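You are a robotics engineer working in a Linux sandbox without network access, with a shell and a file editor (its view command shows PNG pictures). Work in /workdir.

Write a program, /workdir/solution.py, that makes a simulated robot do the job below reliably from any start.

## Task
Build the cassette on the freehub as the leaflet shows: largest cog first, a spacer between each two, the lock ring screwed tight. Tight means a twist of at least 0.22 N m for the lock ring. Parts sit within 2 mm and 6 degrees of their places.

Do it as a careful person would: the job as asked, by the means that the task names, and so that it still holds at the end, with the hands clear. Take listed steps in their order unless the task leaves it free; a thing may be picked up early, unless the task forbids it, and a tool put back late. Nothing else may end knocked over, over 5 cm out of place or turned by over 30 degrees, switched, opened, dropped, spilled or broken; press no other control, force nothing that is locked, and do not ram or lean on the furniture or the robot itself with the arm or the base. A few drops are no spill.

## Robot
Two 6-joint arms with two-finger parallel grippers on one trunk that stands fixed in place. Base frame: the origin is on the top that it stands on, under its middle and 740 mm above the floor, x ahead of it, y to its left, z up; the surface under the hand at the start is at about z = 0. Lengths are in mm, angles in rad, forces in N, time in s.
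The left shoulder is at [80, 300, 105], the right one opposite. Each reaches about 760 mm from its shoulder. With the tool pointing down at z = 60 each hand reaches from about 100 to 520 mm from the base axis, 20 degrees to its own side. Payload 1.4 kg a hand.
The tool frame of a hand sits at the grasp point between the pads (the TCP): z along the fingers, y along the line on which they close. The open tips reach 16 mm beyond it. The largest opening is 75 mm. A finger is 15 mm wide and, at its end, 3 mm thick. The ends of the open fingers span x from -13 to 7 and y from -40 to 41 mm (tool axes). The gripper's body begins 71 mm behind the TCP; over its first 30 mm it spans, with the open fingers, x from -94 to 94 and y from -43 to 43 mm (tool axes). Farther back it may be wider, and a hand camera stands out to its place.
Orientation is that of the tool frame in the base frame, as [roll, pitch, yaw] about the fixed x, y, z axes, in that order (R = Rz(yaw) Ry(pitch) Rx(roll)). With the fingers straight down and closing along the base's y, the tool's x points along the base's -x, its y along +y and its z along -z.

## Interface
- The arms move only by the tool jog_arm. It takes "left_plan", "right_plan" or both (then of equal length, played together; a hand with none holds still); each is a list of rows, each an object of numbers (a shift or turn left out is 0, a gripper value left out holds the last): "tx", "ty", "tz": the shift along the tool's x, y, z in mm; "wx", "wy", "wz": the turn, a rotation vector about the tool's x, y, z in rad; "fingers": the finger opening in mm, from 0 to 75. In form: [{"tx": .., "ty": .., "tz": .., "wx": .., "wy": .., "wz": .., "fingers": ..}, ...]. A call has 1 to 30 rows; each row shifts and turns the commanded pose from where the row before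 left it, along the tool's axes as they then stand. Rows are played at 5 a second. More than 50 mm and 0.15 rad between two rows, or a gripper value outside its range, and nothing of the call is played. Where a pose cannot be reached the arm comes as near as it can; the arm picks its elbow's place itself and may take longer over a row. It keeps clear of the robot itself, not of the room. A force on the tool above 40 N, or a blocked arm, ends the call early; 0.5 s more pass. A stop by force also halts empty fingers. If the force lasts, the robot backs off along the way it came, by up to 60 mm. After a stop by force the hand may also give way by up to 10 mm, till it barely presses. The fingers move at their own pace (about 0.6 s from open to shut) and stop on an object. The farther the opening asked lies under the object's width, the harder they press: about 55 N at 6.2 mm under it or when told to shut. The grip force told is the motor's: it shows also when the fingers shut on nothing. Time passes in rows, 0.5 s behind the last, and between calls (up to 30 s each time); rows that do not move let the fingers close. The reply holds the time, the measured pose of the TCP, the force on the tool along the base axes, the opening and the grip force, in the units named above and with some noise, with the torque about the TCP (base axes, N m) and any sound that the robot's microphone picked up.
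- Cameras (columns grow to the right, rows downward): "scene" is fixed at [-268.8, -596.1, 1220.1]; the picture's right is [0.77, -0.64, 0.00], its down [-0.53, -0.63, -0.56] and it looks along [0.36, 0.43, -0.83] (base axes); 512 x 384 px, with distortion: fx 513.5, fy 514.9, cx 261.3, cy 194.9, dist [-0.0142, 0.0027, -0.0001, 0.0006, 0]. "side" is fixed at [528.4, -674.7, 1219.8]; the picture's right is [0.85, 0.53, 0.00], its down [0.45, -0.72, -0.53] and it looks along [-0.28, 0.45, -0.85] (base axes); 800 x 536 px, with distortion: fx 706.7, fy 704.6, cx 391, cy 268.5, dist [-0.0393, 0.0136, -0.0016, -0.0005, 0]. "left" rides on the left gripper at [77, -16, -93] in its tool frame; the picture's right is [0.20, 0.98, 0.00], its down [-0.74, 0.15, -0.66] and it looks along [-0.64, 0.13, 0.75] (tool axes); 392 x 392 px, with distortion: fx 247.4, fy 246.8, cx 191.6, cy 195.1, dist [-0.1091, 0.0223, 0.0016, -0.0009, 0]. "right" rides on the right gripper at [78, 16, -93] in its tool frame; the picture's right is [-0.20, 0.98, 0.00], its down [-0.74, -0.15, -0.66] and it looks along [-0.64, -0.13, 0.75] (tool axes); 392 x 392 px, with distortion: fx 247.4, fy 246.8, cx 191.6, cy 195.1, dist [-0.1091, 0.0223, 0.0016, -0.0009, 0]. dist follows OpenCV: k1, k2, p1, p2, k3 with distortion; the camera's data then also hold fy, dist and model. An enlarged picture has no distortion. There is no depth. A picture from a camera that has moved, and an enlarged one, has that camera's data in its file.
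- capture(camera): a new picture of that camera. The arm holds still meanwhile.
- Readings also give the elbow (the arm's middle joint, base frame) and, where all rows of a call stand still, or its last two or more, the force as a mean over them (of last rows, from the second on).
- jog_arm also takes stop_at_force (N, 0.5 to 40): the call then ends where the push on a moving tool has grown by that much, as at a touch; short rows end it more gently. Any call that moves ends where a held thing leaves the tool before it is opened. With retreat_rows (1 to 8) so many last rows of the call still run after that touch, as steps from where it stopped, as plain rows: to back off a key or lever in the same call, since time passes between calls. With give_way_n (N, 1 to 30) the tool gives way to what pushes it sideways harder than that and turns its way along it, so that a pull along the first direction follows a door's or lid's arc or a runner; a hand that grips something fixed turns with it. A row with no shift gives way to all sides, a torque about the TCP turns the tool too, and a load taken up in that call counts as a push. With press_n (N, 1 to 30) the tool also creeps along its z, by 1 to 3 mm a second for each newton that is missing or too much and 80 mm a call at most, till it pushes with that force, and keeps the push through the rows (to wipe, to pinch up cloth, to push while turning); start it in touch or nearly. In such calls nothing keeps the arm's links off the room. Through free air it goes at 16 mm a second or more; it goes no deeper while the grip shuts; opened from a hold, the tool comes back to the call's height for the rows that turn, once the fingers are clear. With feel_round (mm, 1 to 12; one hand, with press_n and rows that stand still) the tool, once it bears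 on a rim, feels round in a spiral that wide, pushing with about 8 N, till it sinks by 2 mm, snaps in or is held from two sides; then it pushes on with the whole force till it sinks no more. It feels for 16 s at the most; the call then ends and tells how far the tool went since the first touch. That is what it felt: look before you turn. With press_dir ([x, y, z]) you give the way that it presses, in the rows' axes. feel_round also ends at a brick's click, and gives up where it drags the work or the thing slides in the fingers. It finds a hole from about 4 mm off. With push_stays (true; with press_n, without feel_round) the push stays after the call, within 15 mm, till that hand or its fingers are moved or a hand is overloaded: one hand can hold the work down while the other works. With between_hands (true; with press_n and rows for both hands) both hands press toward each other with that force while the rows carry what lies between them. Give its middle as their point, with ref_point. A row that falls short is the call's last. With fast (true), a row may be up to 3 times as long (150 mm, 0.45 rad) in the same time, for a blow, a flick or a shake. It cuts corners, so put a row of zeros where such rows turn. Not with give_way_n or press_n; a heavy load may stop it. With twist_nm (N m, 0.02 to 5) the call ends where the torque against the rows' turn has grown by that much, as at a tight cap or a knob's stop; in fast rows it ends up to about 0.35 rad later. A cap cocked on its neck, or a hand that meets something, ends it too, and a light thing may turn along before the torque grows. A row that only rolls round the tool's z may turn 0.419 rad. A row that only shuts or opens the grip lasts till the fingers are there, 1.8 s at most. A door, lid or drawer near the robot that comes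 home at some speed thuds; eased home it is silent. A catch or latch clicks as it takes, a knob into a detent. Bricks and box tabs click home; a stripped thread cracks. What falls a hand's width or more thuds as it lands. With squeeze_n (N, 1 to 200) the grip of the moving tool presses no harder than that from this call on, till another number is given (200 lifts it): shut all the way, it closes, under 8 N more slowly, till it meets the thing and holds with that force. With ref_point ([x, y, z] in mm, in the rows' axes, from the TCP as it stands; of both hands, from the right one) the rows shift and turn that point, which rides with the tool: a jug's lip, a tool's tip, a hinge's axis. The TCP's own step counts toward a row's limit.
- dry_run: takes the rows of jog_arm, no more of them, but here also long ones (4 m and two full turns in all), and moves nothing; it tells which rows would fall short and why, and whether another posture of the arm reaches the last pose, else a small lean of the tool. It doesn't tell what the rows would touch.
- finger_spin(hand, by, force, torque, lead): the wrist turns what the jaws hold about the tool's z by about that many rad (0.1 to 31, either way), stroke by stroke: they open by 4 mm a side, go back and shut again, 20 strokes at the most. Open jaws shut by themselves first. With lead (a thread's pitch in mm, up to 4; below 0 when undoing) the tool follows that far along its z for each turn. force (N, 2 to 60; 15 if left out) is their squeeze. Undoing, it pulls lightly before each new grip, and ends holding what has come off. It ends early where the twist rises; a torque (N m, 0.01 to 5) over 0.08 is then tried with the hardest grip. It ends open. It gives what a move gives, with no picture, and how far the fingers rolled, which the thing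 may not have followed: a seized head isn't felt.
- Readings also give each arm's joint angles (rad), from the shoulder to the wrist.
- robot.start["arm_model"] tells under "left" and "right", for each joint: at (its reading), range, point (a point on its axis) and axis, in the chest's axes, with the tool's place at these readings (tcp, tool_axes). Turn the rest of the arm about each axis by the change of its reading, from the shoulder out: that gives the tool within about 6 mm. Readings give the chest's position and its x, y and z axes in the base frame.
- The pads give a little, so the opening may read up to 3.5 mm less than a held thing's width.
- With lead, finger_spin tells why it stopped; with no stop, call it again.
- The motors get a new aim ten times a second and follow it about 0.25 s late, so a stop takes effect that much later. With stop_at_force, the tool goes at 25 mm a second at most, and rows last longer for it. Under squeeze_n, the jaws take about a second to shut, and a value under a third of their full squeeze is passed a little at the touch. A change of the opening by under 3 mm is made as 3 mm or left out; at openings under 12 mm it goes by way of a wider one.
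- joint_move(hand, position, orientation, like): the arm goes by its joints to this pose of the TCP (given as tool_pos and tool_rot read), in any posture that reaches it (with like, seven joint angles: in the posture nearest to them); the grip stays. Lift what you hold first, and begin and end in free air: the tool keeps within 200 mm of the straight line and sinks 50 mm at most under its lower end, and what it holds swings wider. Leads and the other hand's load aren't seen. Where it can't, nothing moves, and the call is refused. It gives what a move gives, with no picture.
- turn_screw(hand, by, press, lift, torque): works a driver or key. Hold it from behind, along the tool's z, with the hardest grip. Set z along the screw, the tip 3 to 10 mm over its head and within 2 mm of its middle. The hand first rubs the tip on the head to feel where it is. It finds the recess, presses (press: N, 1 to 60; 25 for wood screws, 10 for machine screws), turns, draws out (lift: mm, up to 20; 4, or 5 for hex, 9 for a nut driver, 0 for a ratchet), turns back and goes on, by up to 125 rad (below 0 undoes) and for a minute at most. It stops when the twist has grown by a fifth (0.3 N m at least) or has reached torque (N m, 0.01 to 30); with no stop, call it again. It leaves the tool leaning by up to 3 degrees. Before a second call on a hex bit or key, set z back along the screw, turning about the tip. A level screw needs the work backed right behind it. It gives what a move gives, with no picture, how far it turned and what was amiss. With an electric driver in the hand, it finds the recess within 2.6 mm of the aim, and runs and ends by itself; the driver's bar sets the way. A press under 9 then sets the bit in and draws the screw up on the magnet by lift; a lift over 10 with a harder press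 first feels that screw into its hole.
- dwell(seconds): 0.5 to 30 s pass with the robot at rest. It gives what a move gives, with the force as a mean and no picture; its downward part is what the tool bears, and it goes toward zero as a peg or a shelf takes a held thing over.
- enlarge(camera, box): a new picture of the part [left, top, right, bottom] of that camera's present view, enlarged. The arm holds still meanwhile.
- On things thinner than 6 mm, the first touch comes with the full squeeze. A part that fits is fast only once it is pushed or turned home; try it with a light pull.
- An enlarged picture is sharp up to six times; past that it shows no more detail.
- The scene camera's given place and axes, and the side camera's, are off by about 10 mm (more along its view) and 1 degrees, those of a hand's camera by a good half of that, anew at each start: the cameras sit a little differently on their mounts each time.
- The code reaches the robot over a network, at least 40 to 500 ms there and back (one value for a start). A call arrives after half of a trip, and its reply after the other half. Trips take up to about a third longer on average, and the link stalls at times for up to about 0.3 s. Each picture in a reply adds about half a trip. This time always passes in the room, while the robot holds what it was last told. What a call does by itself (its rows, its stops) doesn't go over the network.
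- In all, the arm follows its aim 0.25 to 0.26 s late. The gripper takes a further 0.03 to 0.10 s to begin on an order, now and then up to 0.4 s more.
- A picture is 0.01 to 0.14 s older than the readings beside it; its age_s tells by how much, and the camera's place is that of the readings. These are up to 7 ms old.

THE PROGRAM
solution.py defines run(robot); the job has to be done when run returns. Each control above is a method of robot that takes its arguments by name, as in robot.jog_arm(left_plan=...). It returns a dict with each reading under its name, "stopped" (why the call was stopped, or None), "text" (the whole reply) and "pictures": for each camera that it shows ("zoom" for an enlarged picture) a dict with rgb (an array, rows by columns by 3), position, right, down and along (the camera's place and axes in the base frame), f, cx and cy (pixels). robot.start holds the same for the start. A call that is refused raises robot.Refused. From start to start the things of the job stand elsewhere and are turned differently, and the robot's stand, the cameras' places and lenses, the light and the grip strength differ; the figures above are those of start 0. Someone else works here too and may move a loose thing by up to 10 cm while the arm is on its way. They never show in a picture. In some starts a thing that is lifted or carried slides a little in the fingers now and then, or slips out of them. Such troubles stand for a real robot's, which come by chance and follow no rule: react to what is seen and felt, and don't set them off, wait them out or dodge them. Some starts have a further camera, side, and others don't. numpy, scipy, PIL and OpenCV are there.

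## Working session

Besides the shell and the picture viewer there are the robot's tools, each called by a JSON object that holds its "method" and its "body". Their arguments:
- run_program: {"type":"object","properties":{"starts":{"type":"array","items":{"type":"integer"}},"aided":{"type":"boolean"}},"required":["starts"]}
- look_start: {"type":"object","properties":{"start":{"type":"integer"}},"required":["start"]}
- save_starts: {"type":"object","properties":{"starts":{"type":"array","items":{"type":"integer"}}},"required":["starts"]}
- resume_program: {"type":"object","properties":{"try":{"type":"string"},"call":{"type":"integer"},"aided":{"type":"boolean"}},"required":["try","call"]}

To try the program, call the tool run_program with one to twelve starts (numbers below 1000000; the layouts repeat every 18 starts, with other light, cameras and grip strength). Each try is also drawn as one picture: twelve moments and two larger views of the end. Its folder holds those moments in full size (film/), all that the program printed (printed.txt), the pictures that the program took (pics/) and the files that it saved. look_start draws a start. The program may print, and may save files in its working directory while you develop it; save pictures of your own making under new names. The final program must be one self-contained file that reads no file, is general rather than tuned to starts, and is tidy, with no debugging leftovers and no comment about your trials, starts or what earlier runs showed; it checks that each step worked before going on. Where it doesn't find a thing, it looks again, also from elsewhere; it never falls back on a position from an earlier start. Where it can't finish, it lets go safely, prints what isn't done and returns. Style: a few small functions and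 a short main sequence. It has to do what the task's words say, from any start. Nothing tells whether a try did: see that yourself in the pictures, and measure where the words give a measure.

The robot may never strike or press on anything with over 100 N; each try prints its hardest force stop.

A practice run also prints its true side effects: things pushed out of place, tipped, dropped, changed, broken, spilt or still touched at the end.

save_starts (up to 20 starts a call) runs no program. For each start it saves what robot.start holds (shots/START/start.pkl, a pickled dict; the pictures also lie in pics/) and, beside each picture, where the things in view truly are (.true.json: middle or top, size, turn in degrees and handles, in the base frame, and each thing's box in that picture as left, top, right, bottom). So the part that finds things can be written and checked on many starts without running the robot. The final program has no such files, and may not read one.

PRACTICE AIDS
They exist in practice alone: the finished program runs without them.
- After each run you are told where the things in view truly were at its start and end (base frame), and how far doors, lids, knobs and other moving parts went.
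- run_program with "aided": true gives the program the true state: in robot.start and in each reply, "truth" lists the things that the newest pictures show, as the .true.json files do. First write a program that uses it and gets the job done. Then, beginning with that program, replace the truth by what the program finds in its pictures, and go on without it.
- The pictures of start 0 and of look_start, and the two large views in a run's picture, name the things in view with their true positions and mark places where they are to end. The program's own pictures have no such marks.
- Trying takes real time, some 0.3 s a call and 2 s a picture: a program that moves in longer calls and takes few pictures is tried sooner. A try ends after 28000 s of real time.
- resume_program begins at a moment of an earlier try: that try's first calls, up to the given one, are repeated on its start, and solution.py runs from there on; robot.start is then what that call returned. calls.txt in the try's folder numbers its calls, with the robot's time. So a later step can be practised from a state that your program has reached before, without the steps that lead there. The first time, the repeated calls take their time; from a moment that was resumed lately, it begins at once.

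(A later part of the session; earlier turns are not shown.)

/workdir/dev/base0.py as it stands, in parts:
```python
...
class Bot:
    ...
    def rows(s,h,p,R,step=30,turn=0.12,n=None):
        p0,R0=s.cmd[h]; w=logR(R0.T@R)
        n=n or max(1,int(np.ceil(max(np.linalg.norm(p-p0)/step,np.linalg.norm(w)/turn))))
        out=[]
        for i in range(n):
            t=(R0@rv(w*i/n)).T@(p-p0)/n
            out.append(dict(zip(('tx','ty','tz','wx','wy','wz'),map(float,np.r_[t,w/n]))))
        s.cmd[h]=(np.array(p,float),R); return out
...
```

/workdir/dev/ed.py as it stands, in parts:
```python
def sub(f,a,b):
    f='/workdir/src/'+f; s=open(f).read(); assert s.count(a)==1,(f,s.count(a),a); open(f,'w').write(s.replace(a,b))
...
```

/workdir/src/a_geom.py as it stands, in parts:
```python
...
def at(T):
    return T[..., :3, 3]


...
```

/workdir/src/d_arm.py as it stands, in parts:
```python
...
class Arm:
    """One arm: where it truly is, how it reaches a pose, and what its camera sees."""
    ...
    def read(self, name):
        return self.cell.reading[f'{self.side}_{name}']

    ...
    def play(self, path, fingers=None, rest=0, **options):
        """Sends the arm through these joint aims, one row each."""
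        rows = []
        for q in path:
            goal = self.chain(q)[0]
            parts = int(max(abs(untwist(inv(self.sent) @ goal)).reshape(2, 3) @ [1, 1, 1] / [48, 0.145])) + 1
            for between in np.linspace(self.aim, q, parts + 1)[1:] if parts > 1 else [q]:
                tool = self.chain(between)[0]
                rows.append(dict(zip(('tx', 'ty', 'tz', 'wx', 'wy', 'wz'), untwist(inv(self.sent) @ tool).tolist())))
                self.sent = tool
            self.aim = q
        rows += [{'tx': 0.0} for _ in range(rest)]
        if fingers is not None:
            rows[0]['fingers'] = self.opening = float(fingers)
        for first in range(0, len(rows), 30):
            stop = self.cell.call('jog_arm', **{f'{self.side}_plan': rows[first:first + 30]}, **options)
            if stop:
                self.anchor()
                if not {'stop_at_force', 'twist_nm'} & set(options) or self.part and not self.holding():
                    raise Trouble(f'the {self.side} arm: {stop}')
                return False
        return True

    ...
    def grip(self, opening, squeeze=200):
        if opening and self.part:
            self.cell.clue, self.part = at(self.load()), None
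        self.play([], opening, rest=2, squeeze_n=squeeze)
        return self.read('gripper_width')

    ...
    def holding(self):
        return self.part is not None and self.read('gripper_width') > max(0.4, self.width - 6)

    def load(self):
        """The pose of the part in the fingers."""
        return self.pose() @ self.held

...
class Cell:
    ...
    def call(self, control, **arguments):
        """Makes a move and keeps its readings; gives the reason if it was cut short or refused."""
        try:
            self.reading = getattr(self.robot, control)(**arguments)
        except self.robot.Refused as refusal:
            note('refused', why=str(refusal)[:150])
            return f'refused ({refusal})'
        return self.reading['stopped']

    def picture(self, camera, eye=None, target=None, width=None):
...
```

```bash
cd /workdir && cat src/a_geom* src/b_view* src/c_hub* src/e_cal*; cat dev/s7.py
```

```text
"""Builds the cassette on the freehub.

All places are kept in the hub's frame: origin on the bench under its axle, z up, lengths in mm.
"""
import cv2
import numpy as np
from numpy.linalg import inv, norm
from scipy.optimize import least_squares
from scipy.spatial.transform import Rotation

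X, Y, Z = np.eye(3)
DEG = np.pi / 180


class Trouble(Exception):
    """A step did not work."""


class Lost(Trouble):
    """A step did not work, and trying it again would not help."""


# ---------------------------------------------------------------- geometry

def vec(*parts):
    """Stacks numbers or arrays along a new last axis."""
    return np.stack(np.broadcast_arrays(*parts), -1).astype(float)


def unit(v):
    return v / (norm(v, axis=-1, keepdims=True) + 1e-12)


def grid(*axes):
    """All combinations of the given values, as one flat array for each axis."""
    return [a.ravel() for a in np.meshgrid(*axes, indexing='ij')]


def pose(place=(0, 0, 0), axes=np.eye(3)):
    T = np.zeros(np.broadcast_shapes(np.shape(place)[:-1], np.shape(axes)[:-2]) + (4, 4))
    T[..., :3, :3], T[..., :3, 3], T[..., 3, 3] = axes, place, 1
    return T


def turn(axis, angle=1.0):
    v = np.asarray(axis, float) * np.asarray(angle)[..., None]
    return pose(axes=Rotation.from_rotvec(v.reshape(-1, 3)).as_matrix().reshape(v.shape + (3,)))


def twist(x):
    return pose(x[..., :3]) @ turn(x[..., 3:])


def untwist(T):
    w = Rotation.from_matrix(T[..., :3, :3].reshape(-1, 3, 3)).as_rotvec()
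    return np.concatenate([T[..., :3, 3], w.reshape(T.shape[:-2] + (3,))], -1)


def frame(place, z, y):
    z = unit(np.asarray(z, float))
    x = unit(np.cross(y, z))
    return pose(place, np.stack(np.broadcast_arrays(x, np.cross(z, x), z), -1))


def apply(T, points):
    points = np.asarray(points, float)
    moved = np.atleast_2d(points) @ np.swapaxes(T[..., :3, :3], -1, -2) + T[..., None, :3, 3]
    return moved[..., 0, :] if points.ndim == 1 else moved


def combine(firsts, seconds):
    """Each of the first poses followed by each of the second ones."""
    return (firsts[:, None] @ seconds).reshape(-1, 4, 4)


def at(T):
    return T[..., :3, 3]


def polar(radius, angle, z=0):
    return vec(radius * np.cos(angle), radius * np.sin(angle), z)


def bearing(point):
    return np.arctan2(point[..., 1], point[..., 0])


def back(distance):
    return pose([0, 0, -distance])


def around(count):
    return np.arange(count) * 2 * np.pi / count


def wrap(angle, period=2 * np.pi):
    return (angle + period / 2) % period - period / 2


# ---------------------------------------------------------------- pictures

class View:
    """A picture with its lens and the camera's pose."""

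    def __init__(self, picture):
        self.rgb = picture['rgb']
        self.f = np.array([picture['f'], picture.get('fy', picture['f'])])
        self.centre = np.array([picture['cx'], picture['cy']])
        self.dist = picture.get('dist', np.zeros(5))
        self.pose = frame(picture['position'], picture['along'], picture['down'])
        self.size = np.array(self.rgb.shape[1::-1])
        self.tones = cv2.GaussianBlur(np.sqrt(self.rgb.astype(np.float32) / 255), (0, 0), 0.8)

    def pixels(self, points):
        p = apply(inv(self.pose), points)
        x, y = (p[..., i] / np.maximum(p[..., 2], 1e-3) for i in (0, 1))
        r2 = np.minimum(x * x + y * y, 3)
        k1, k2, p1, p2, _ = self.dist
        gain = 1 + k1 * r2 + k2 * r2 * r2
        return self.centre + self.f * vec(x * gain + 2 * p1 * x * y + p2 * (r2 + 2 * x * x),
                                          y * gain + 2 * p2 * x * y + p1 * (r2 + 2 * y * y))

    def rays(self, pixels):
        flat = (np.reshape(pixels, (-1, 1, 2)) - self.centre) / self.f
        flat = cv2.undistortPoints(flat, np.eye(3), np.array(self.dist, float))[:, 0]
        return unit(vec(*flat.T, 1)) @ self.pose[:3, :3].T

    def on_level(self, pixels, z):
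        rays, eye = self.rays(pixels), at(self.pose)
        return eye + rays * (z - eye[2]) / np.minimum(rays[:, 2:], -1e-3)

    def eye(self, T):
        """The camera's place in a thing's frame."""
        return apply(inv(T), at(self.pose))

    def near(self, T, span, stride):
        """Copies of a pose, shifted across the line of sight and a little along it."""
        strides = np.arange(-span, span + 0.1, stride)
        axes = frame(at(T), at(T) - at(self.pose), self.pose[:3, 1])[:3, :3]
        return pose(vec(*grid(strides, strides, [-4, 0, 4])) @ axes.T) @ T

    def scale(self, T):
        """Pixels for each millimetre at a thing's place."""
        return self.f[0] / norm(at(T) - at(self.pose))

    def holds(self, pixels, border=2):
        return ((pixels > border) & (pixels < self.size - 1 - border)).all(-1)


def sample(image, pixels):
    flat = pixels.reshape(-1, 2).astype(np.float32)
    padded = np.pad(flat, ((0, -len(flat) % 4096), (0, 0))).reshape(-1, 4096, 2)
    values = cv2.remap(image, padded, None, cv2.INTER_LINEAR, borderMode=cv2.BORDER_REPLICATE)
    return values.reshape((-1,) + image.shape[2:])[:len(flat)].reshape(pixels.shape[:-1] + image.shape[2:])


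def step(x, width):
    return 0.5 + 0.5 * np.tanh(x / width / 2)


def circle(radius, z, count, middle=(0, 0, 0)):
    """An edge: pairs of a point on it and a point just further along it."""
    a = around(count)
    return np.stack([polar(radius, a, z), polar(radius, a + 0.01, z)], 1) + middle


def line(start, end, count):
    points = np.linspace(start, end, count)
    return np.stack([points, points + 0.2 * unit(points[1] - points[0])], 1)


def hidden(points, eye, cylinders):
    """Which points lie behind one of the cylinders (radius, foot, top) round the z axis."""
    way = eye - points
    rise = np.where(abs(way[:, 2]) < 1e-6, 1e-6, way[:, 2])
    nearest = -(points[:, :2] * way[:, :2]).sum(1) / ((way[:, :2] ** 2).sum(1) + 1e-9)
    covered = np.zeros(len(points), bool)
    for radius, foot, top in cylinders:
        a, b = (foot + 0.03 - points[:, 2]) / rise, (top - 0.03 - points[:, 2]) / rise
        low, high = np.maximum(np.minimum(a, b), 0), np.minimum(np.maximum(a, b), 1)
        closest = points[:, :2] + np.clip(nearest, low, high)[:, None] * way[:, :2]
        covered |= (low < high) & (norm(closest, axis=1) < radius - 0.05)
    return covered


def find_edges(view, pairs, reach):
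    """For each edge point, the nearest clear edge in the picture: its pixel, normal and weight."""
    here = view.pixels(pairs[:, 0])
    along = unit(view.pixels(pairs[:, 1]) - here)
    normal = vec(-along[:, 1], along[:, 0])
    offsets = np.arange(-reach - 1, reach + 1.01, 0.5)
    across = here[:, None] + offsets[:, None] * normal[:, None]
    profile = sample(view.tones, across + np.array([-1, 0, 1])[:, None, None, None] * along[:, None]).mean(0)
    slope = norm(profile[:, 2:] - profile[:, :-2], axis=2)
    before, mid, after, offsets = slope[:, :-2], slope[:, 1:-1], slope[:, 2:], offsets[2:-2]
    score = np.minimum(mid, 0.06) * (mid >= before) * (mid >= after) * np.exp(-1.1 * (offsets / reach) ** 2)
    best = np.arange(len(here)), score.argmax(1)
    shift = 0.25 * (before - after)[best] / np.minimum((before - 2 * mid + after)[best], -1e-9)
    weight = np.clip((mid[best] - 0.008) / 0.03, 0, 1) * (score[best] > 0) * view.holds(here)
    return here + (offsets[best[1]] + np.clip(shift, -0.5, 0.5))[:, None] * normal, normal, weight


def fit(view, edges, T, slack, reaches):
    """Moves a shape until its edges lie on the picture's; gives its pose and the share that match.

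    edges(eye) gives the shape's visible edges in its own frame; slack is how far it is
    expected to shift along and turn about its own axes.
    """
    x, share, slack = np.zeros(6), 0, np.array(slack, float)
    nudges = np.vstack([np.zeros(6), np.diag([0.01] * 3 + [1e-4] * 3)])
    for reach in reaches:
        pairs = edges(view.eye(T @ twist(x)))
        if len(pairs) < 10:
            return T, 0
        found, normal, weight = find_edges(view, apply(T @ twist(x), pairs), reach)
        for _ in range(5):
            miss = ((view.pixels(apply(T @ twist(x + nudges), pairs[:, 0])) - found) * normal).sum(-1)
            slope = (miss[1:] - miss[0]) / nudges[1:].sum(1)[:, None]
            trust = weight ** 2 / (1 + (5 * miss[0] / reach) ** 2) / reach
            x = x - np.linalg.solve((slope * trust) @ slope.T + np.diag(slack ** -2),
                                    (slope * trust) @ miss[0] + x / slack ** 2)
        share = np.mean((abs(miss[0]) < 0.8) & (weight > 0.3))
    return T @ twist(x), share


def best_fit(view, edges, guesses, slack, shake, reaches, restarts=14):
    """The best fit from the guesses, and from shaken copies of the best so far."""
    best = max((fit(view, edges, T, slack, reaches) for T in guesses), key=lambda entry: entry[1])
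    for nudge in np.random.default_rng(0).normal(size=(restarts, 6)) * shake:
        best = max(best, fit(view, edges, best[0] @ twist(nudge), slack, reaches), key=lambda entry: entry[1])
    return best


def match(view, pairs, poses, blur):
    """How well the picture's edges run along a shape's edges, for each of many poses."""
    dx, dy = (cv2.Sobel(view.tones, -1, *order, scale=1 / 8) for order in ((1, 0), (0, 1)))
    field = np.dstack([(dy * dy - dx * dx).sum(2), -2 * (dx * dy).sum(2)]) / ((dx * dx + dy * dy).sum(2) + 3e-4)[..., None]
    field = cv2.GaussianBlur(field, (0, 0), blur)
    scores = []
    for some in np.array_split(poses, len(poses) * len(pairs) // 200000 + 1):
        here = view.pixels(apply(some, pairs[:, 0]))
        x, y = np.moveaxis(unit(view.pixels(apply(some, pairs[:, 1])) - here), -1, 0)
        scores.append(((sample(field, here) * vec(x * x - y * y, 2 * x * y)).sum(-1) * view.holds(here)).mean(1))
    return np.concatenate(scores)


# ---------------------------------------------------------------- the hub

HUB_MIDDLE = pose([0, 0, 70])
SEAT, TIP = 92.0, 130.8
SPLINE = 2 * np.pi / 9
HUB_BODY = [(4.65, 130, 134.6), (14.75, 120, 130.4), (15.75, 122.4, 127), (16.8, 89, 118), (21.6, 86, 89),
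            (28.6, 84.6, 87), (28.55, 38.9, 41.55), (13, 38, 83), (23.5, 7, 30)]


def hub_edges(eye):
    eye = apply(HUB_MIDDLE, eye)
    tops = np.vstack([circle(4.65, 134.6, 24), circle(14.8, 130.4, 48), circle(28.6, 87, 60), circle(28.55, 41.55, 60)])
    parts = [tops[unit(tops[:, 0, :2]) @ unit(eye[:2]) < 0.2],
             circle(4.65, TIP, 24), circle(15.75, 122.4, 48), circle(28.6, 84.6, 60), circle(28.55, 38.9, 60)]
    for s in (1, -1):
        parts += [circle(3.7, 7.9, 12, (25.8 * s, y, 0)) for y in (44.45, -44.45)]
        z = 0.9 + 6.15 * (s * eye[:2] < (34.05, 52.9))
        parts += [line((34.05 * s, -49, z[0]), (34.05 * s, 49, z[0]), 24),
                  line((-30, 52.9 * s, z[1]), (30, 52.9 * s, z[1]), 16)]
    pairs = np.vstack(parts)
    return pairs[~hidden(pairs[:, 0], eye, HUB_BODY)] - at(HUB_MIDDLE)


def rib_wave(view, middle):
    """The ninefold ripple of the ribs' feet on the seat, as a complex number whose angle gives their turn."""
    hub = middle @ inv(HUB_MIDDLE)
    offsets, weight = np.linspace(-65, 65, 121) * DEG, np.hanning(121)
    angle = bearing(view.eye(hub)) + offsets
    tones = sample(view.tones, view.pixels(apply(hub, polar(np.linspace(14.8, 18.8, 9), angle[:, None], SEAT)))).mean(2)
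    ripple = tones.mean(1) - np.polyval(np.polyfit(offsets, tones.mean(1), 2, w=weight ** 0.5), offsets)
    return -np.average(ripple * np.exp(9j * angle), weights=weight)


def hues(view):
    """Brightness, blueness and redness of each pixel against the green bench (as logarithms)."""
    logs = np.log(cv2.GaussianBlur(view.rgb.astype(np.float32), (0, 0), 0.8) + 4)
    green = (logs[..., 1] - logs[..., 0] > 0.1) & (logs[..., 1] > logs[..., 2])
    logs -= np.median(logs[green], 0) if green.sum() > 200 else logs.mean() + np.float32([-0.2, 0.15, -0.05])
    return logs.mean(2), logs[..., 2] - logs[..., 1], logs[..., 0] - logs[..., 1]


def spot_hub(view, places, span):
    """Searches round the places for the blue plate, bright steel and dark body; gives a score and the hub's middle."""
    bright, blue, red = hues(view)
    plate = step(blue - 0.28, 0.04) * step(0.25 - red, 0.04)
    steel = step(bright - 0.05, 0.08) * step(blue - 0.05, 0.04) * step(red - 0.1, 0.04)
    dark = step(-0.45 - bright, 0.08) * (1 - plate)
    patches = [(plate, vec(*grid(np.linspace(-30, 30, 6), np.linspace(-50, 50, 9)), 6.5)),
               (steel, polar(10, around(12), TIP)), (dark, polar(2, around(4), 136)), (steel, polar(25, around(20), 88)),
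               (dark, polar(17.2, *grid(around(12), [97, 105, 113])))]
    eye, strides, best = at(view.pose), np.arange(-span, span + 1, 2), (-1, None)
    for place in np.atleast_2d(places):
        sight = place - eye
        shifts = vec(*grid(strides, strides)) * view.f / norm(sight)
        seen = [(image, points[~hidden(points, at(HUB_MIDDLE) - sight, HUB_BODY)]) for image, points in patches]
        for roll, scale in zip(*grid([-0.08, 0, 0.08], [0.93, 1, 1.07])):
            T = pose(eye + sight * scale) @ turn(unit(sight), roll) @ inv(HUB_MIDDLE)
            score = sum(sample(image, view.pixels(apply(T, points)) + shifts[:, None]).mean(1)
                        for image, points in seen if len(points))
            if score.max() > best[0]:
                ray = view.rays(view.pixels(place) + shifts[score.argmax()])[0]
                best = score.max(), pose(eye) @ turn(np.cross(unit(sight), ray)) @ pose(-eye) @ T @ HUB_MIDDLE
    return best


def tip_edges(eye):
    pairs = hub_edges(eye)
    across = unit(np.cross(Z, eye))
    sides = [line(s * r * across + foot * Z, s * r * across + top * Z, 6) - at(HUB_MIDDLE)
             for s in (1, -1) for r, foot, top in ((15.7, 124, 128.5), (4.65, 131.5, 133.5))]
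    return np.vstack([pairs[pairs[:, 0, 2] + at(HUB_MIDDLE)[2] > 122]] + sides * int(unit(eye - 60 * Z)[2] < 0.8))


def spot_tip(view):
    """Where the hub's frame appears to be, going by its threaded tip; gives the share of edges that match too."""
    places = view.near(HUB_MIDDLE @ pose(60 * Z), 8, 0.5) @ pose(-60 * Z)
    places = places[np.argsort(-match(view, tip_edges(view.eye(HUB_MIDDLE)), places, 1.5))[:40:5]]
    middle, share = best_fit(view, tip_edges, places, [2] * 3 + [1e-3] * 3, [1, 1, 1, 0, 0, 0], (6, 3, 2), 6)
    note('tip', view, T=middle, share=share)
    return middle @ inv(HUB_MIDDLE), share


def true_on_tip(arm):
    """The correction that makes the arm's camera see the hub's tip where it is."""
    hub, share = spot_tip(arm.look(TIP * Z, 60))
    return inv(hub) if share > 0.4 else np.eye(4)


# ---------------------------------------------------------------- finding the hub, learning the arms

def find_fingertips(arm):
    """Tells the fingertips from the background by moving them; keeps the camera's rays to them."""
    shots = []
    for opening in (75, 50, 25):
        width = arm.grip(opening)
        view = arm.look(apply(arm.pose(), FINGERTIP), 125)
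        view.pose = inv(arm.pose()) @ view.pose
        shots.append((width, view, view.tones / np.median(view.tones[:60], (0, 1)) * 0.6))
    for width, view, tones in shots:
        moved = np.min([norm(tones - other, axis=2) for _, _, other in shots if other is not tones], 0) > 0.045
        moved = cv2.morphologyEx(moved.astype(np.uint8), cv2.MORPH_OPEN, np.ones((3, 3), np.uint8))
        _, labels, stats, _ = cv2.connectedComponentsWithStats(moved)
        pixels = np.argwhere((moved > 0) & (stats[labels, 4] > 100))[:, ::-1]
        for side in (1, -1):
            tip = FINGERTIP + side * (width / 2 + 1) * Y
            outward = unit(view.pixels(tip + Z) - view.pixels(tip))
            near = pixels[(abs(pixels - view.pixels(tip)) < (min(70, 1.5 * width), 70)).all(1)]
            if len(near):
                end = near[near @ outward > (near @ outward).max() - 3].mean(0)
                end += outward * ((near - end) @ outward).max()
                arm.tips.append((tip, view.rays(end)[0] @ arm.camera()[:3, :3]))


def move_origin(cell, place):
    for arm in cell.arms:
        arm.errors[:2] -= place[:2]
        arm.guess[:2] -= place[:2]


def find_hub(cell):
    """Looks over the bench between the arms, and puts the frame's origin under the hub."""
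    for elevation, arm in zip(np.array([50, 50, 35, 35, 65, 65]) * DEG, cell.arms * 3):
        q, cost, _ = arm.viewpoints(at(HUB_MIDDLE), around(18), [elevation], [340, 400])
        arm.travel(q[np.argmin(cost - np.minimum(arm.clearance(q), 70) / 20)])
        view = arm.look()
        score, middle = spot_hub(view, vec(*grid([-100, 0, 100], [-200, -100, 0, 100, 200]), 70), 50)
        note('find', view, T=middle, score=score)
        arm.park()
        if score > 2.7:
            return move_origin(cell, view.on_level(view.pixels(at(middle)), 70)[0])
    raise Trouble('the hub is not to be seen')


def sight_hub(arm):
    """Measures the hub from where the arm stands, and learns the arm's errors from it."""
    middle = HUB_MIDDLE
    if len(arm.sightings) < 2:
        middle = spot_hub(arm.look(at(middle), 330), at(middle), 90)[1]
    view = arm.look(at(middle), 190)
    middle, share = best_fit(view, hub_edges, [middle, spot_hub(view, at(middle), 24)[1]], [30] * 3 + [0.2] * 3,
                             [2.5] * 3 + [0.03] * 3, (10, 6, 4, 2, 2))
    note('hub', view, T=middle, share=share)
    if share < 0.66:
        return False
    arm.sightings.append((arm.read_joints(), arm.read_pose(), inv(arm.pose() @ arm.camera()) @ middle))
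    arm.cell.ribs += rib_wave(view, middle)
    arm.calibrate()
    return True


def learn_arm(cell, arm, count=7):
    """Looks at the hub from postures as unlike as can be."""
    seen = []
    for _ in range(count + 6):
        q, cost, way = arm.viewpoints(at(HUB_MIDDLE), around(12) + cell.chance.uniform(-0.1, 0.1),
                                      np.array([20, 40, 60, 80]) * DEG, [190, 260])
        traits = np.c_[q * [1, 1, 1, 1, 1, 0.6], way]
        novelty = norm(traits[:, None] - seen, axis=2).min(1) if seen else -abs(way[:, 2] - 0.7)
        room = np.minimum(arm.clearance(q) - (20 if len(arm.sightings) > 1 else 60), 0)
        choice = np.argmax(novelty + room / 20 - cost)
        seen.append(traits[choice])
        arm.travel(q[choice])
        if sight_hub(arm) and len(arm.sightings) >= count:
            return arm.park()
    raise Trouble(f'the {arm.side} camera does not make out the hub')


def learn_fingers(cell, arm):
    find_fingertips(arm)
    arm.play(np.linspace(arm.aim, PARKED, 9)[1:])


import sys,glob,re
for d in sorted(glob.glob(f'/workdir/runs/{sys.argv[1]}*')):
    print(d.split('/')[-1]); part=None; out=[]
    for l in open(d+'/dev.txt'):
        l=l.rstrip()
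        if l.startswith('PART'): out.append('  '+l[5:]+':')
        elif l.startswith('DROP'): out[-1]+=' DROP '+re.sub(r'\s+',' ',l.split(' ',2)[2].replace('cog ','').replace('ring ','')).replace("'",'').replace(', glide, follow]',']').replace(', travel]',']')
        elif 'trouble' in l and 'purpose' not in l and out: out[-1]+=' |'+l.split(']')[0][1:]+' '+l.split("'why': ")[1][5:55]
        elif l.startswith('checkpoint p'): out[-1]+=' OK@'+l.split()[-1]
        elif 'Lost' in l and 'raise' not in l: out.append(l[-80:])
        elif 'STOP' in l and 'force' in l: out[-1]+=' FORCE'
    print('\n'.join(o[:600] for o in out))
```

```bash
cd /workdir && cat runs/*/dev.txt | grep STOP | sed 's/^\[[0-9]*\] //' | sed 's/[0-9.]\+/N/g' | sort | uniq -c | sort -rn | head -20; cat runs/*/dev.txt | grep "shut {" | grep cog | sed "s/.*'w': //; s/,.*//" | sort -n | uniq -c | awk '{printf "%s:%s ", $2, $1}'; echo; cat runs/*/dev.txt | grep "shut {" | grep -v cog | sed "s/.*'w': //; s/,.*//" | sort -n | uniq -c | awk '{printf "%s:%s ", $2, $1}'; echo; tail -60 runs/045*222/dev.txt | cut -c1-200
```

```text
     44 STOP jog_arm stopped in row N (right hand): the force on the tool passed its limit at N N (the reading
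     37 STOP jog_arm stopped in row N (right hand): the torque grew by the amount asked; the commanded pose is 
     21 STOP jog_arm stopped in row N (right hand): the torque grew by the amount asked; the commanded pose is
     20 STOP jog_arm stopped in row N (left hand): the held thing left the tool; the commanded pose is now the 
      6 STOP jog_arm stopped in row N (right hand): the held thing left the tool; the commanded pose is now th
      6 STOP jog_arm stopped in row N (left hand): the held thing left the tool; the commanded pose is now the
      5 STOP jog_arm stopped in row N (left hand): the force on the tool passed its limit at N N (the readings
      4 STOP jog_arm stopped in row N (right hand): the held thing left the tool; the commanded pose is now the
      3 STOP jog_arm stopped in row N (right hand): the force on the tool passed its limit at N N (the readin
      2 STOP jog_arm stopped in row N (left hand): the torque grew by the amount asked; the commanded pose is n
      1 STOP joint_move stopped (left hand): the held thing left the tool; the commanded pose is now the measured 
      1 STOP jog_arm stopped in row N (left hand): the force on the tool passed its limit at N N (the reading
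      1 STOP jog_arm stopped in row N (left hand): the arm was blocked (hand on something outside); the command
0.0:26 0.4:1 0.8:2 0.9:9 1.0:33 1.1:46 1.2:61 1.3:43 1.4:76 1.5:46 1.6:88 1.7:42 1.8:13 10.6:1 12.5:1 13.0:1 18.5:1 20.7:1 20.8:1 21.5:2 21.6:1 21.9:1 22.4:1 22.6:1 27.2:1 27.8:1 28.1:1 28.2:1 29.4:1 29.8:1 33.0:1 33.2:1 33.4:1 33.5:1 33.8:1 34.6:1 34.7:1 34.9:1 38.8:1 39.6:1 40.8:1 41.2:1 41.5:1 41.6:2 41.8:3 41.9:1 42.0:3 42.2:1 42.4:4 43.0:1 43.1:1 43.2:1 43.5:1 43.7:1 44.0:3 44.3:1 46.2:1 57.9:1 58.5:1 58.7:2 
0.0:6 0.0}:1 2.8:1 5.1:1 8.5:1 40.0:1 41.0:1 41.2:7 41.2}:2 41.3:9 41.4:24 41.4}:1 41.5:53 41.5}:10 41.6:65 41.6}:3 41.7:4 41.7}:2 41.8:18 41.9:27 41.9}:5 42.0:6 43.3:2 43.4:4 43.4}:2 43.5:11 43.5}:1 43.6:7 43.7:4 43.8:1 45.6}:1 45.9:1 46.0:1 46.2:2 46.3:1 46.4:7 46.5:1 46.6:2 46.7:4 46.8:2 46.9:2 47.0:2 47.0}:1 47.1:2 47.3:1 47.3}:1 
[371] cog {'teeth': 28, 'T': [51.3, 290.7, 65.4, 70.6, 75.1, -69.7], 'share': 0.75}
FOUND 28 [ 51. 291.  65.] tilt 86 calls 4
[371] choice {'cost': 228.72}
TROUBLE no room for the left arm
[375] cog {'teeth': 28, 'T': [52.1, 290.7, 64.0, 69.9, 73.2, -71.3], 'share': 0.41}
[378] cog {'teeth': 28, 'T': [47.4, 191.5, 59.4, 70.4, 65.8, -66.1], 'share': 0.24}
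[381] cog {'teeth': 28, 'T': [27.0, 386.8, 61.3, 61.3, 82.1, -80.5], 'share': 0.16}
[383] cog {'teeth': 28, 'T': [46.7, 189.2, 60.8, 91.2, -28.7, 24.1], 'share': 0.25}
[386] cog {'teeth': 28, 'T': [50.9, 289.0, 65.7, 69.9, 73.9, -70.3], 'share': 0.41}
[389] cog {'teeth': 28, 'T': [60.7, 396.0, 61.0, 56.1, -86.1, 88.4], 'share': 0.2}
[393] cog {'teeth': 28, 'T': [49.3, 229.6, 16.4, 0.4, -0.2, 49.8], 'share': 0.28}
[393] cog {'teeth': 28, 'T': [36.5, 233.1, 28.8, 10.3, 18.5, -144.0], 'share': 0.26}
[396] cog {'teeth': 28, 'T': [44.1, 386.6, 14.0, -20.0, 3.4, 121.4], 'share': 0.19}
[396] cog {'teeth': 28, 'T': [47.0, 391.7, 55.1, -21.3, -39.3, -13.8], 'share': 0.19}
[398] cog {'teeth': 28, 'T': [57.3, 227.9, 15.1, 8.2, -13.2, 16.8], 'share': 0.24}
[398] cog {'teeth': 28, 'T': [177.7, 116.5, 60.8, -124.7, -25.6, 89.9], 'share': 0.22}
[400] cog {'teeth': 28, 'T': [50.0, 232.5, 14.8, 2.9, 2.2, -107.7], 'share': 0.24}
[400] cog {'teeth': 28, 'T': [15.0, 210.2, 46.6, 41.5, 7.1, -70.3], 'share': 0.17}
[402] cog {'teeth': 28, 'T': [91.0, 403.2, 1.0, -3.9, -11.6, 53.2], 'share': 0.11}
[402] cog {'teeth': 28, 'T': [64.7, 418.3, 41.7, 44.4, -28.3, 39.7], 'share': 0.12}
[404] cog {'teeth': 28, 'T': [46.3, 397.1, 3.0, 20.3, 1.8, 74.8], 'share': 0.14}
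[404] cog {'teeth': 28, 'T': [19.9, 420.3, 68.7, -45.6, -55.5, -39.8], 'share': 0.1}
[406] cog {'teeth': 28, 'T': [-261.6, 472.5, 13.7, -15.8, -21.3, 139.2], 'share': 0.07}
[406] cog {'teeth': 28, 'T': [-60.0, 451.4, 49.1, 63.7, 24.6, 29.9], 'share': 0.09}
[408] cog {'teeth': 28, 'T': [-32.7, 48.7, 13.7, -10.4, -5.6, -67.7], 'share': 0.14}
[408] cog {'teeth': 28, 'T': [-33.0, 39.9, 40.4, 33.8, -12.9, -42.7], 'share': 0.16}
[410] cog {'teeth': 28, 'T': [-29.4, 537.1, 15.5, -1.1, 23.2, 119.5], 'share': 0.07}
[410] cog {'teeth': 28, 'T': [-39.0, 521.0, 52.4, -0.4, -70.5, -123.7], 'share': 0.12}
[413] cog {'teeth': 28, 'T': [200.4, 9.7, 12.4, 18.9, -8.7, 117.9], 'share': 0.2}
[413] cog {'teeth': 28, 'T': [177.5, 3.2, 58.6, -58.3, -88.0, 34.8], 'share': 0.23}
[415] cog {'teeth': 28, 'T': [-26.3, -33.8, 15.8, 18.2, 11.2, -149.9], 'share': 0.14}
[415] cog {'teeth': 28, 'T': [-30.8, 17.3, 61.9, -62.1, -80.9, 8.3], 'share': 0.16}
[417] cog {'teeth': 28, 'T': [-38.4, -34.2, 14.4, 12.3, 12.3, 15.0], 'share': 0.19}
[417] cog {'teeth': 28, 'T': [-49.4, 19.4, 71.8, -44.2, -90.5, -21.4], 'share': 0.22}
[420] cog {'teeth': 28, 'T': [198.4, -68.9, 13.0, -11.5, 10.4, -114.8], 'share': 0.28}
[420] cog {'teeth': 28, 'T': [194.1, -100.6, 60.7, 102.6, -29.0, -52.5], 'share': 0.23}
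[422] cog {'teeth': 28, 'T': [56.4, -206.5, 18.7, -7.4, -13.9, -45.7], 'share': 0.2}
[422] cog {'teeth': 28, 'T': [46.5, -203.7, 27.6, -5.6, -22.1, 21.2], 'share': 0.24}
[424] cog {'teeth': 28, 'T': [-30.0, -211.5, 15.3, -21.3, -11.0, -165.1], 'share': 0.16}
[424] cog {'teeth': 28, 'T': [-33.6, -44.5, 40.5, -31.8, -47.0, -28.4], 'share': 0.19}
[426] cog {'teeth': 28, 'T': [66.6, -270.5, 17.1, -9.9, -13.3, 125.8], 'share': 0.2}
[426] cog {'teeth': 28, 'T': [50.9, -267.7, 47.0, 44.7, -49.6, -103.9], 'share': 0.16}
[428] cog {'teeth': 28, 'T': [-26.4, -209.7, 16.2, -17.7, 4.1, 178.4], 'share': 0.22}
[428] cog {'teeth': 28, 'T': [41.9, -211.6, 32.2, 6.3, -36.1, -78.0], 'share': 0.23}
[430] cog {'teeth': 28, 'T': [-30.3, -218.3, 17.8, 11.9, -8.5, -13.9], 'share': 0.24}
[430] cog {'teeth': 28, 'T': [-71.2, -287.2, 55.4, 91.6, -42.2, -94.2], 'share': 0.22}
[433] cog {'teeth': 28, 'T': [73.5, -275.3, 13.8, 2.6, -10.3, 107.1], 'share': 0.2}
[433] cog {'teeth': 28, 'T': [59.9, -287.1, 40.7, -13.0, -12.8, 125.1], 'share': 0.19}
[435] cog {'teeth': 28, 'T': [-12.2, -351.8, 1.1, 10.2, -18.0, 49.1], 'share': 0.19}
[435] cog {'teeth': 28, 'T': [-30.9, -343.1, 32.1, -11.8, -8.2, 3.9], 'share': 0.18}
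[437] cog {'teeth': 28, 'T': [84.1, -383.2, 2.5, -5.8, -13.5, -111.9], 'share': 0.11}
[437] cog {'teeth': 28, 'T': [47.3, -384.3, 58.0, -10.4, -109.0, 131.3], 'share': 0.14}
[439] cog {'teeth': 28, 'T': [57.5, -361.8, 13.2, -9.4, 1.7, -11.5], 'share': 0.17}
[439] cog {'teeth': 28, 'T': [18.9, -383.0, 62.0, -68.4, -82.0, 137.2], 'share': 0.15}
[441] cog {'teeth': 28, 'T': [-35.8, -380.0, 2.8, 12.9, 4.2, -9.7], 'share': 0.06}
[441] cog {'teeth': 28, 'T': [-28.8, -432.7, 52.3, 53.1, -42.3, 30.2], 'share': 0.14}
[444] cog {'teeth': 28, 'T': [8.9, 0.5, 113.0, 1.9, -4.6, 0.9], 'share': 0.12}
[445] tip {'T': [-0.4, 0.5, 69.5, 0.0, 0.0, -0.0], 'share': 0.95}
[445] seated {'name': '28T cog', 'dz': -1.21, 'share': 0.09}
LOST 28
```

```bash
cd /workdir && grep -n "left the tool" runs/045*222/dev.txt | cut -c1-150; sed -n 1,5p runs/045*222/calls.txt | cut -c1-300; grep -c . runs/045*222/calls.txt; grep -B3 -A12 "left the tool" runs/045*222/dev.txt | cut -c1-160 | head -60
```

```text
1 1.0 s jog_arm
2 1.0 s enlarge
3 2.2 s jog_arm
4 2.3 s enlarge
5 3.5 s jog_arm
445
```

```bash
cd /workdir && cat dev/xk.py | tail -40; grep -v "\] cog {\|\] hub\|\] misfit" runs/045*222/dev.txt | cut -c1-170 | head -70
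```

```text
exec(open('/workdir/dev/xd.py').read())
def experiment(robot):
    open('/workdir/NOTES.md').close()
    c = fresh(robot); get_ready(c); checkpoint('ready'); rng = np.random.default_rng(int(c.origin()[1] + 500))
    for teeth in (14, 16, 21, 18, 24, 28):
        cog = Cog(teeth); c.rack = cog.radius; c.clue = None; c.tried = []; say('PART', teeth)
        for k in range(5):
            try:
                n = c.robot.n; place = find(c, cog, along_rack(c.left, cog))
                say('FOUND', teeth, at(place).round(), 'tilt', round(np.arccos(abs(place[2, 2])) / DEG), 'calls', c.robot.n - n)
                if abs(place[2, 2]) >= 0.8: break
                c.drop = after_rows(c, int(rng.integers(3, 6))); take_standing(c, cog, place)
            except Lost as e: say('LOST', teeth); break
            except Trouble as e: say('TROUBLE', str(e)[:70]); c.drop = None; withdraw(c)
[16] find {'T': [0.2, 71.5, 49.9, -1.3, 1.0, -6.4], 'score': 3.19}
checkpoint ready 55
PART 14
FOUND 14 [ 46. 346.  43.] tilt 90 calls 17
[72] choice {'cost': 0.07}
[78] shut {'w': 1.0, 'name': '14T cog'}
DROP 14T cog left [ 43. 343.  57.] tilt 90 ['experiment', 'take_standing', 'glide', 'follow']
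TROUBLE dropped on purpose
FOUND 14 [ 47. 346.  43.] tilt 90 calls 20
[106] choice {'cost': 0.07}
[112] shut {'w': 0.9, 'name': '14T cog'}
DROP 14T cog left [ 44. 344.  64.] tilt 90 ['experiment', 'take_standing', 'glide', 'follow']
TROUBLE dropped on purpose
FOUND 14 [ 44. 247.  44.] tilt 89 calls 3
[123] choice {'cost': 0.07}
[130] shut {'w': 1.3, 'name': '14T cog'}
DROP 14T cog left [ 42. 247.  75.] tilt 89 ['experiment', 'take_standing', 'glide', 'follow']
TROUBLE dropped on purpose
FOUND 14 [ 50. 232.  15.] tilt 12 calls 35
PART 16
FOUND 16 [ 43. 231.  25.] tilt 0 calls 19
PART 21
FOUND 21 [ 49. 390.  53.] tilt 86 calls 9
[201] choice {'cost': 0.14}
[208] shut {'w': 1.5, 'name': '21T cog'}
DROP 21T cog left [ 47. 389.  66.] tilt 86 ['experiment', 'take_standing', 'glide', 'follow']
TROUBLE dropped on purpose
FOUND 21 [ 48. 396.  54.] tilt 86 calls 12
[226] choice {'cost': 228.72}
TROUBLE no room for the left arm
FOUND 21 [ 48. 396.  54.] tilt 86 calls 11
[239] choice {'cost': 228.72}
TROUBLE no room for the left arm
FOUND 21 [ 48. 396.  54.] tilt 86 calls 11
[252] choice {'cost': 228.72}
TROUBLE no room for the left arm
FOUND 21 [ 48. 396.  54.] tilt 86 calls 11
[265] choice {'cost': 228.72}
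TROUBLE no room for the left arm
PART 18
FOUND 18 [ 48. 146.  45.] tilt 89 calls 6
[273] choice {'cost': 228.67}
TROUBLE no room for the left arm
FOUND 18 [ 48. 146.  45.] tilt 89 calls 9
[283] choice {'cost': 228.67}
TROUBLE no room for the left arm
FOUND 18 [ 48. 146.  46.] tilt 89 calls 9
[293] choice {'cost': 228.68}
TROUBLE no room for the left arm
FOUND 18 [ 48. 146.  45.] tilt 89 calls 9
[303] choice {'cost': 228.67}
TROUBLE no room for the left arm
FOUND 18 [ 48. 146.  45.] tilt 89 calls 9
[313] choice {'cost': 228.67}
TROUBLE no room for the left arm
PART 24
FOUND 24 [ 48. 191.  57.] tilt 85 calls 7
[321] choice {'cost': 228.71}
TROUBLE no room for the left arm
FOUND 24 [ 48. 191.  57.] tilt 85 calls 9
[332] choice {'cost': 228.71}
TROUBLE no room for the left arm
FOUND 24 [ 48. 191.  57.] tilt 85 calls 9
[343] choice {'cost': 228.71}
TROUBLE no room for the left arm
FOUND 24 [ 48. 191.  57.] tilt 85 calls 9
[354] choice {'cost': 228.71}
TROUBLE no room for the left arm
FOUND 24 [ 48. 191.  57.] tilt 85 calls 9
[365] choice {'cost': 228.71}
```

```bash
cd /workdir && grep -n -A28 "left the tool" runs/035*101/dev.txt | cut -c1-170 | head -90
```

```text
141:[316] STOP jog_arm stopped in row 8 (right hand): the held thing left the tool; the commanded pose is now the
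142:[317] trouble {'why': 'the right arm: stopped in row 8 (right hand): the held thing left the tool; the commanded pose is now the measured one'}
143-[323] cog {'teeth': 18, 'T': [-58.9, 36.3, 7.9, 0.5, -5.4, -6.1], 'share': 0.78}
144-[323] choice {'side': 'right', 'cost': 4.93, 'pitch': 0.0}
145-[327] cog {'teeth': 18, 'T': [-57.5, 36.7, 4.8, 5.9, -3.3, -125.8], 'share': 0.37}
146-[328] cog {'teeth': 18, 'T': [-57.4, 36.8, 5.4, 0.7, -6.6, -5.9], 'share': 0.37}
147-[328] trouble {'why': 'the right camera does not see the 18T cog'}
148-[335] cog {'teeth': 18, 'T': [-8.4, -5.9, 120.0, 20.3, 12.9, -136.3], 'share': 0.17}
149-[336] tip {'T': [-1.2, 1.3, 70.0, 0.0, -0.0, 0.0], 'share': 0.72}
150-[336] seated {'name': '18T cog', 'dz': -1.51, 'share': 0.13}
151-[339] cog {'teeth': 18, 'T': [-59.8, 37.1, 7.4, 0.7, -5.5, -6.3], 'share': 0.84}
152-[339] choice {'side': 'right', 'cost': 3.2, 'pitch': 0.0}
153-[343] cog {'teeth': 18, 'T': [-57.4, 36.3, 6.2, -6.6, -3.3, 114.0], 'share': 0.41}
154-[344] cog {'teeth': 18, 'T': [-57.4, 36.2, 6.4, 6.8, -4.3, -125.8], 'share': 0.41}
155-[344] trouble {'why': 'the right camera does not see the 18T cog'}
156-[351] cog {'teeth': 18, 'T': [3.5, -0.1, 112.4, -7.6, -3.4, -4.8], 'share': 0.18}
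157-[352] tip {'T': [-1.2, 1.1, 69.1, -0.0, -0.0, -0.0], 'share': 0.75}
158-[352] seated {'name': '18T cog', 'dz': -0.79, 'share': 0.1}
159-[355] cog {'teeth': 18, 'T': [-59.4, 35.6, 7.4, 5.7, -3.2, -126.1], 'share': 0.89}
160-[355] choice {'side': 'right', 'cost': 4.09, 'pitch': 0.0}
161-[359] cog {'teeth': 18, 'T': [-57.4, 36.0, 5.6, -6.1, -3.0, 114.0], 'share': 0.39}
162-[360] cog {'teeth': 18, 'T': [-57.5, 36.4, 4.8, -5.5, -3.3, 114.0], 'share': 0.4}
163-[360] trouble {'why': 'the right camera does not see the 18T cog'}
164-[367] cog {'teeth': 18, 'T': [2.6, 2.5, 118.2, 11.0, 8.9, 53.4], 'share': 0.18}
165-[368] tip {'T': [-1.1, 1.2, 70.2, 0.0, -0.0, -0.0], 'share': 0.7}
166-[368] seated {'name': '18T cog', 'dz': -1.64, 'share': 0.13}
167-[371] cog {'teeth': 18, 'T': [-58.1, 36.5, 7.8, -5.4, -3.5, 113.8], 'share': 0.87}
168-[371] choice {'side': 'right', 'cost': 4.76, 'pitch': 0.0}
169-[375] cog {'teeth': 18, 'T': [-57.4, 36.5, 5.4, -0.2, -5.7, -5.9], 'share': 0.37}
170-[376] cog {'teeth': 18, 'T': [-57.5, 36.6, 4.7, 5.2, -2.9, -125.8], 'share': 0.38}
```

```bash
cd /workdir && grep -B3 -A3 "'w': 0.4" runs/*/dev.txt | cut -c1-190; cp -r src dev/old7; cat > /tmp/e1.py <<'EOF'
exec(open('dev/ed.py').read())
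F='src/d_arm.py'
sub(F,"""            rows[0]['fingers'] = self.opening = float(fingers)
""","""            rows[0]['fingers'] = self.opening = float(fingers)
        if self.opening and self.part:
            self.forget_load()
""")
sub(F,"""                if not {'stop_at_force', 'twist_nm'} & set(options) or self.part and not self.holding():
""","""                if 'slipped' in stop or not {'stop_at_force', 'twist_nm'} & set(options):
""")
sub(F,"""        if opening and self.part:
            self.cell.clue, self.part = at(self.load()), None
        self.play([], opening""","""        self.play([], opening""")
sub(F,"""        return self.part is not None and self.read('gripper_width') > max(0.4, self.width - 6)
""","""        return self.part is not None

    def forget_load(self):
        self.cell.clue, self.part = at(self.load()), None
""")
sub(F,"""        return self.reading['stopped']
""","""        stop = self.reading['stopped'] or ''
        for arm in filter(Arm.holding, self.arms):
            if f'({arm.side} hand): the held thing left' in stop or arm.read('gripper_width') < max(0.3, arm.width - 6):
                stop = f'the {arm.part.name} slipped out'
                arm.forget_load()
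        return stop
""")
EOF
cat dev/ed.py; python3 /tmp/e1.py; grep -n "arm.part\|giver.part\|self.part" src/*.py | cut -c1-170
```

```text
runs/028_start41/dev.txt-[149] STOP jog_arm stopped in row 3 (left hand): the held thing left the tool; the commanded pose is now the 
runs/028_start41/dev.txt-TRIAL (8, 9, 12) err [ 1.1 -1.  -0.6 -0.   0.2 -0.1] F [ 0.5 -0.6  6.1] [ 1.3 -0.6  6.1] w 41.2 13.5 [0.0, 0.0, 0.0, 0.0]
runs/028_start41/dev.txt-[157] cog {'teeth': 28, 'T': [-157.0, -42.8, 1.6, -0.1, 0.5, -80.8], 'share': 0.82}
runs/028_start41/dev.txt:[167] shut {'w': 0.4, 'name': '28T cog'}
runs/028_start41/dev.txt-TRIAL (8, 9, 6) err [-4.4  2.6 -2.1 -0.9 -1.   0.1] F [0.5 0.  0.4] [ 0.7 -0.8  4.4] w 0.4 0.1 []
runs/028_start41/dev.txt-[170] cog {'teeth': 28, 'T': [-150.8, -44.0, 1.4, 0.0, 0.5, -79.8], 'share': 0.82}
runs/028_start41/dev.txt-[179] shut {'w': 42.0, 'name': '28T cog'}
def sub(f,a,b):
    f='/workdir/src/'+f; s=open(f).read(); assert s.count(a)==1,(f,s.count(a),a); open(f,'w').write(s.replace(a,b))
def between(f,a,b,new):
    f='/workdir/src/'+f; s=open(f).read(); i=s.index(a); j=s.index(b,i+1) if b else len(s); open(f,'w').write(s[:i]+new+s[j:])
src/d_arm.py:36:        self.part, self.held, self.width, self.opening = None, None, 0, self.read('gripper_width')
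src/d_arm.py:95:        load = [np.c_[apply(self.held, self.part.balls), [8] * len(self.part.balls)]] if self.part else []
src/d_arm.py:139:                if not {'stop_at_force', 'twist_nm'} & set(options) or self.part and not self.holding():
src/d_arm.py:151:        if opening and self.part:
src/d_arm.py:152:            self.cell.clue, self.part = at(self.load()), None
src/d_arm.py:163:        return self.part is not None and self.read('gripper_width') > max(0.4, self.width - 6)
src/d_arm.py:185:        if self.part:
src/g_seat.py:64:    out = max(arm.part.radius + 64 - norm(place[:2]), 0) * (place[2] < SEAT - 25)
src/g_seat.py:72:        note('sink', name=arm.part.name, place=at(arm.load()), F=np.array(arm.read('contact_force')))
src/g_seat.py:73:        if at(arm.load())[2] - arm.part.height / 2 < TIP - 2:
src/g_seat.py:75:    raise Trouble(f'the {arm.part.name} does not go over the hub')
src/h_cogs.py:18:    arm.part, arm.held, arm.width = part, held, width
src/h_cogs.py:114:    giver.held = inv(giver.pose()) @ see(taker, giver.part, guess, 12, by_edges(giver), swings)
src/h_cogs.py:121:    pinch_for_hub(taker, giver.part, place, angles, 24)
src/j_main.py:44:            goals = pose(vec(0, 0, 6 - apply(goals @ arm.held, arm.part.balls)[..., 2].min(1))) @ goalsTraceback (most recent call last):
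  File "/tmp/e1.py", line 3, in <module>
    sub(F,"""            rows[0]['fingers'] = self.opening = float(fingers)
    ~~~^^^^^^^^^^^^^^^^^^^^^^^^^^^^^^^^^^^^^^^^^^^^^^^^^^^^^^^^^^^^^^^^^^^^
    ""","""            rows[0]['fingers'] = self.opening = float(fingers)
    ^^^^^^^^^^^^^^^^^^^^^^^^^^^^^^^^^^^^^^^^^^^^^^^^^^^^^^^^^^^^^^^^^^^^^
            if self.opening and self.part:
            ^^^^^^^^^^^^^^^^^^^^^^^^^^^^^^
                self.forget_load()
                ^^^^^^^^^^^^^^^^^^
    """)
    ^^^^
  File "<string>", line 2, in sub
FileNotFoundError: [Errno 2] No such file or directory: '/workdir/src/src/d_arm.py'
```

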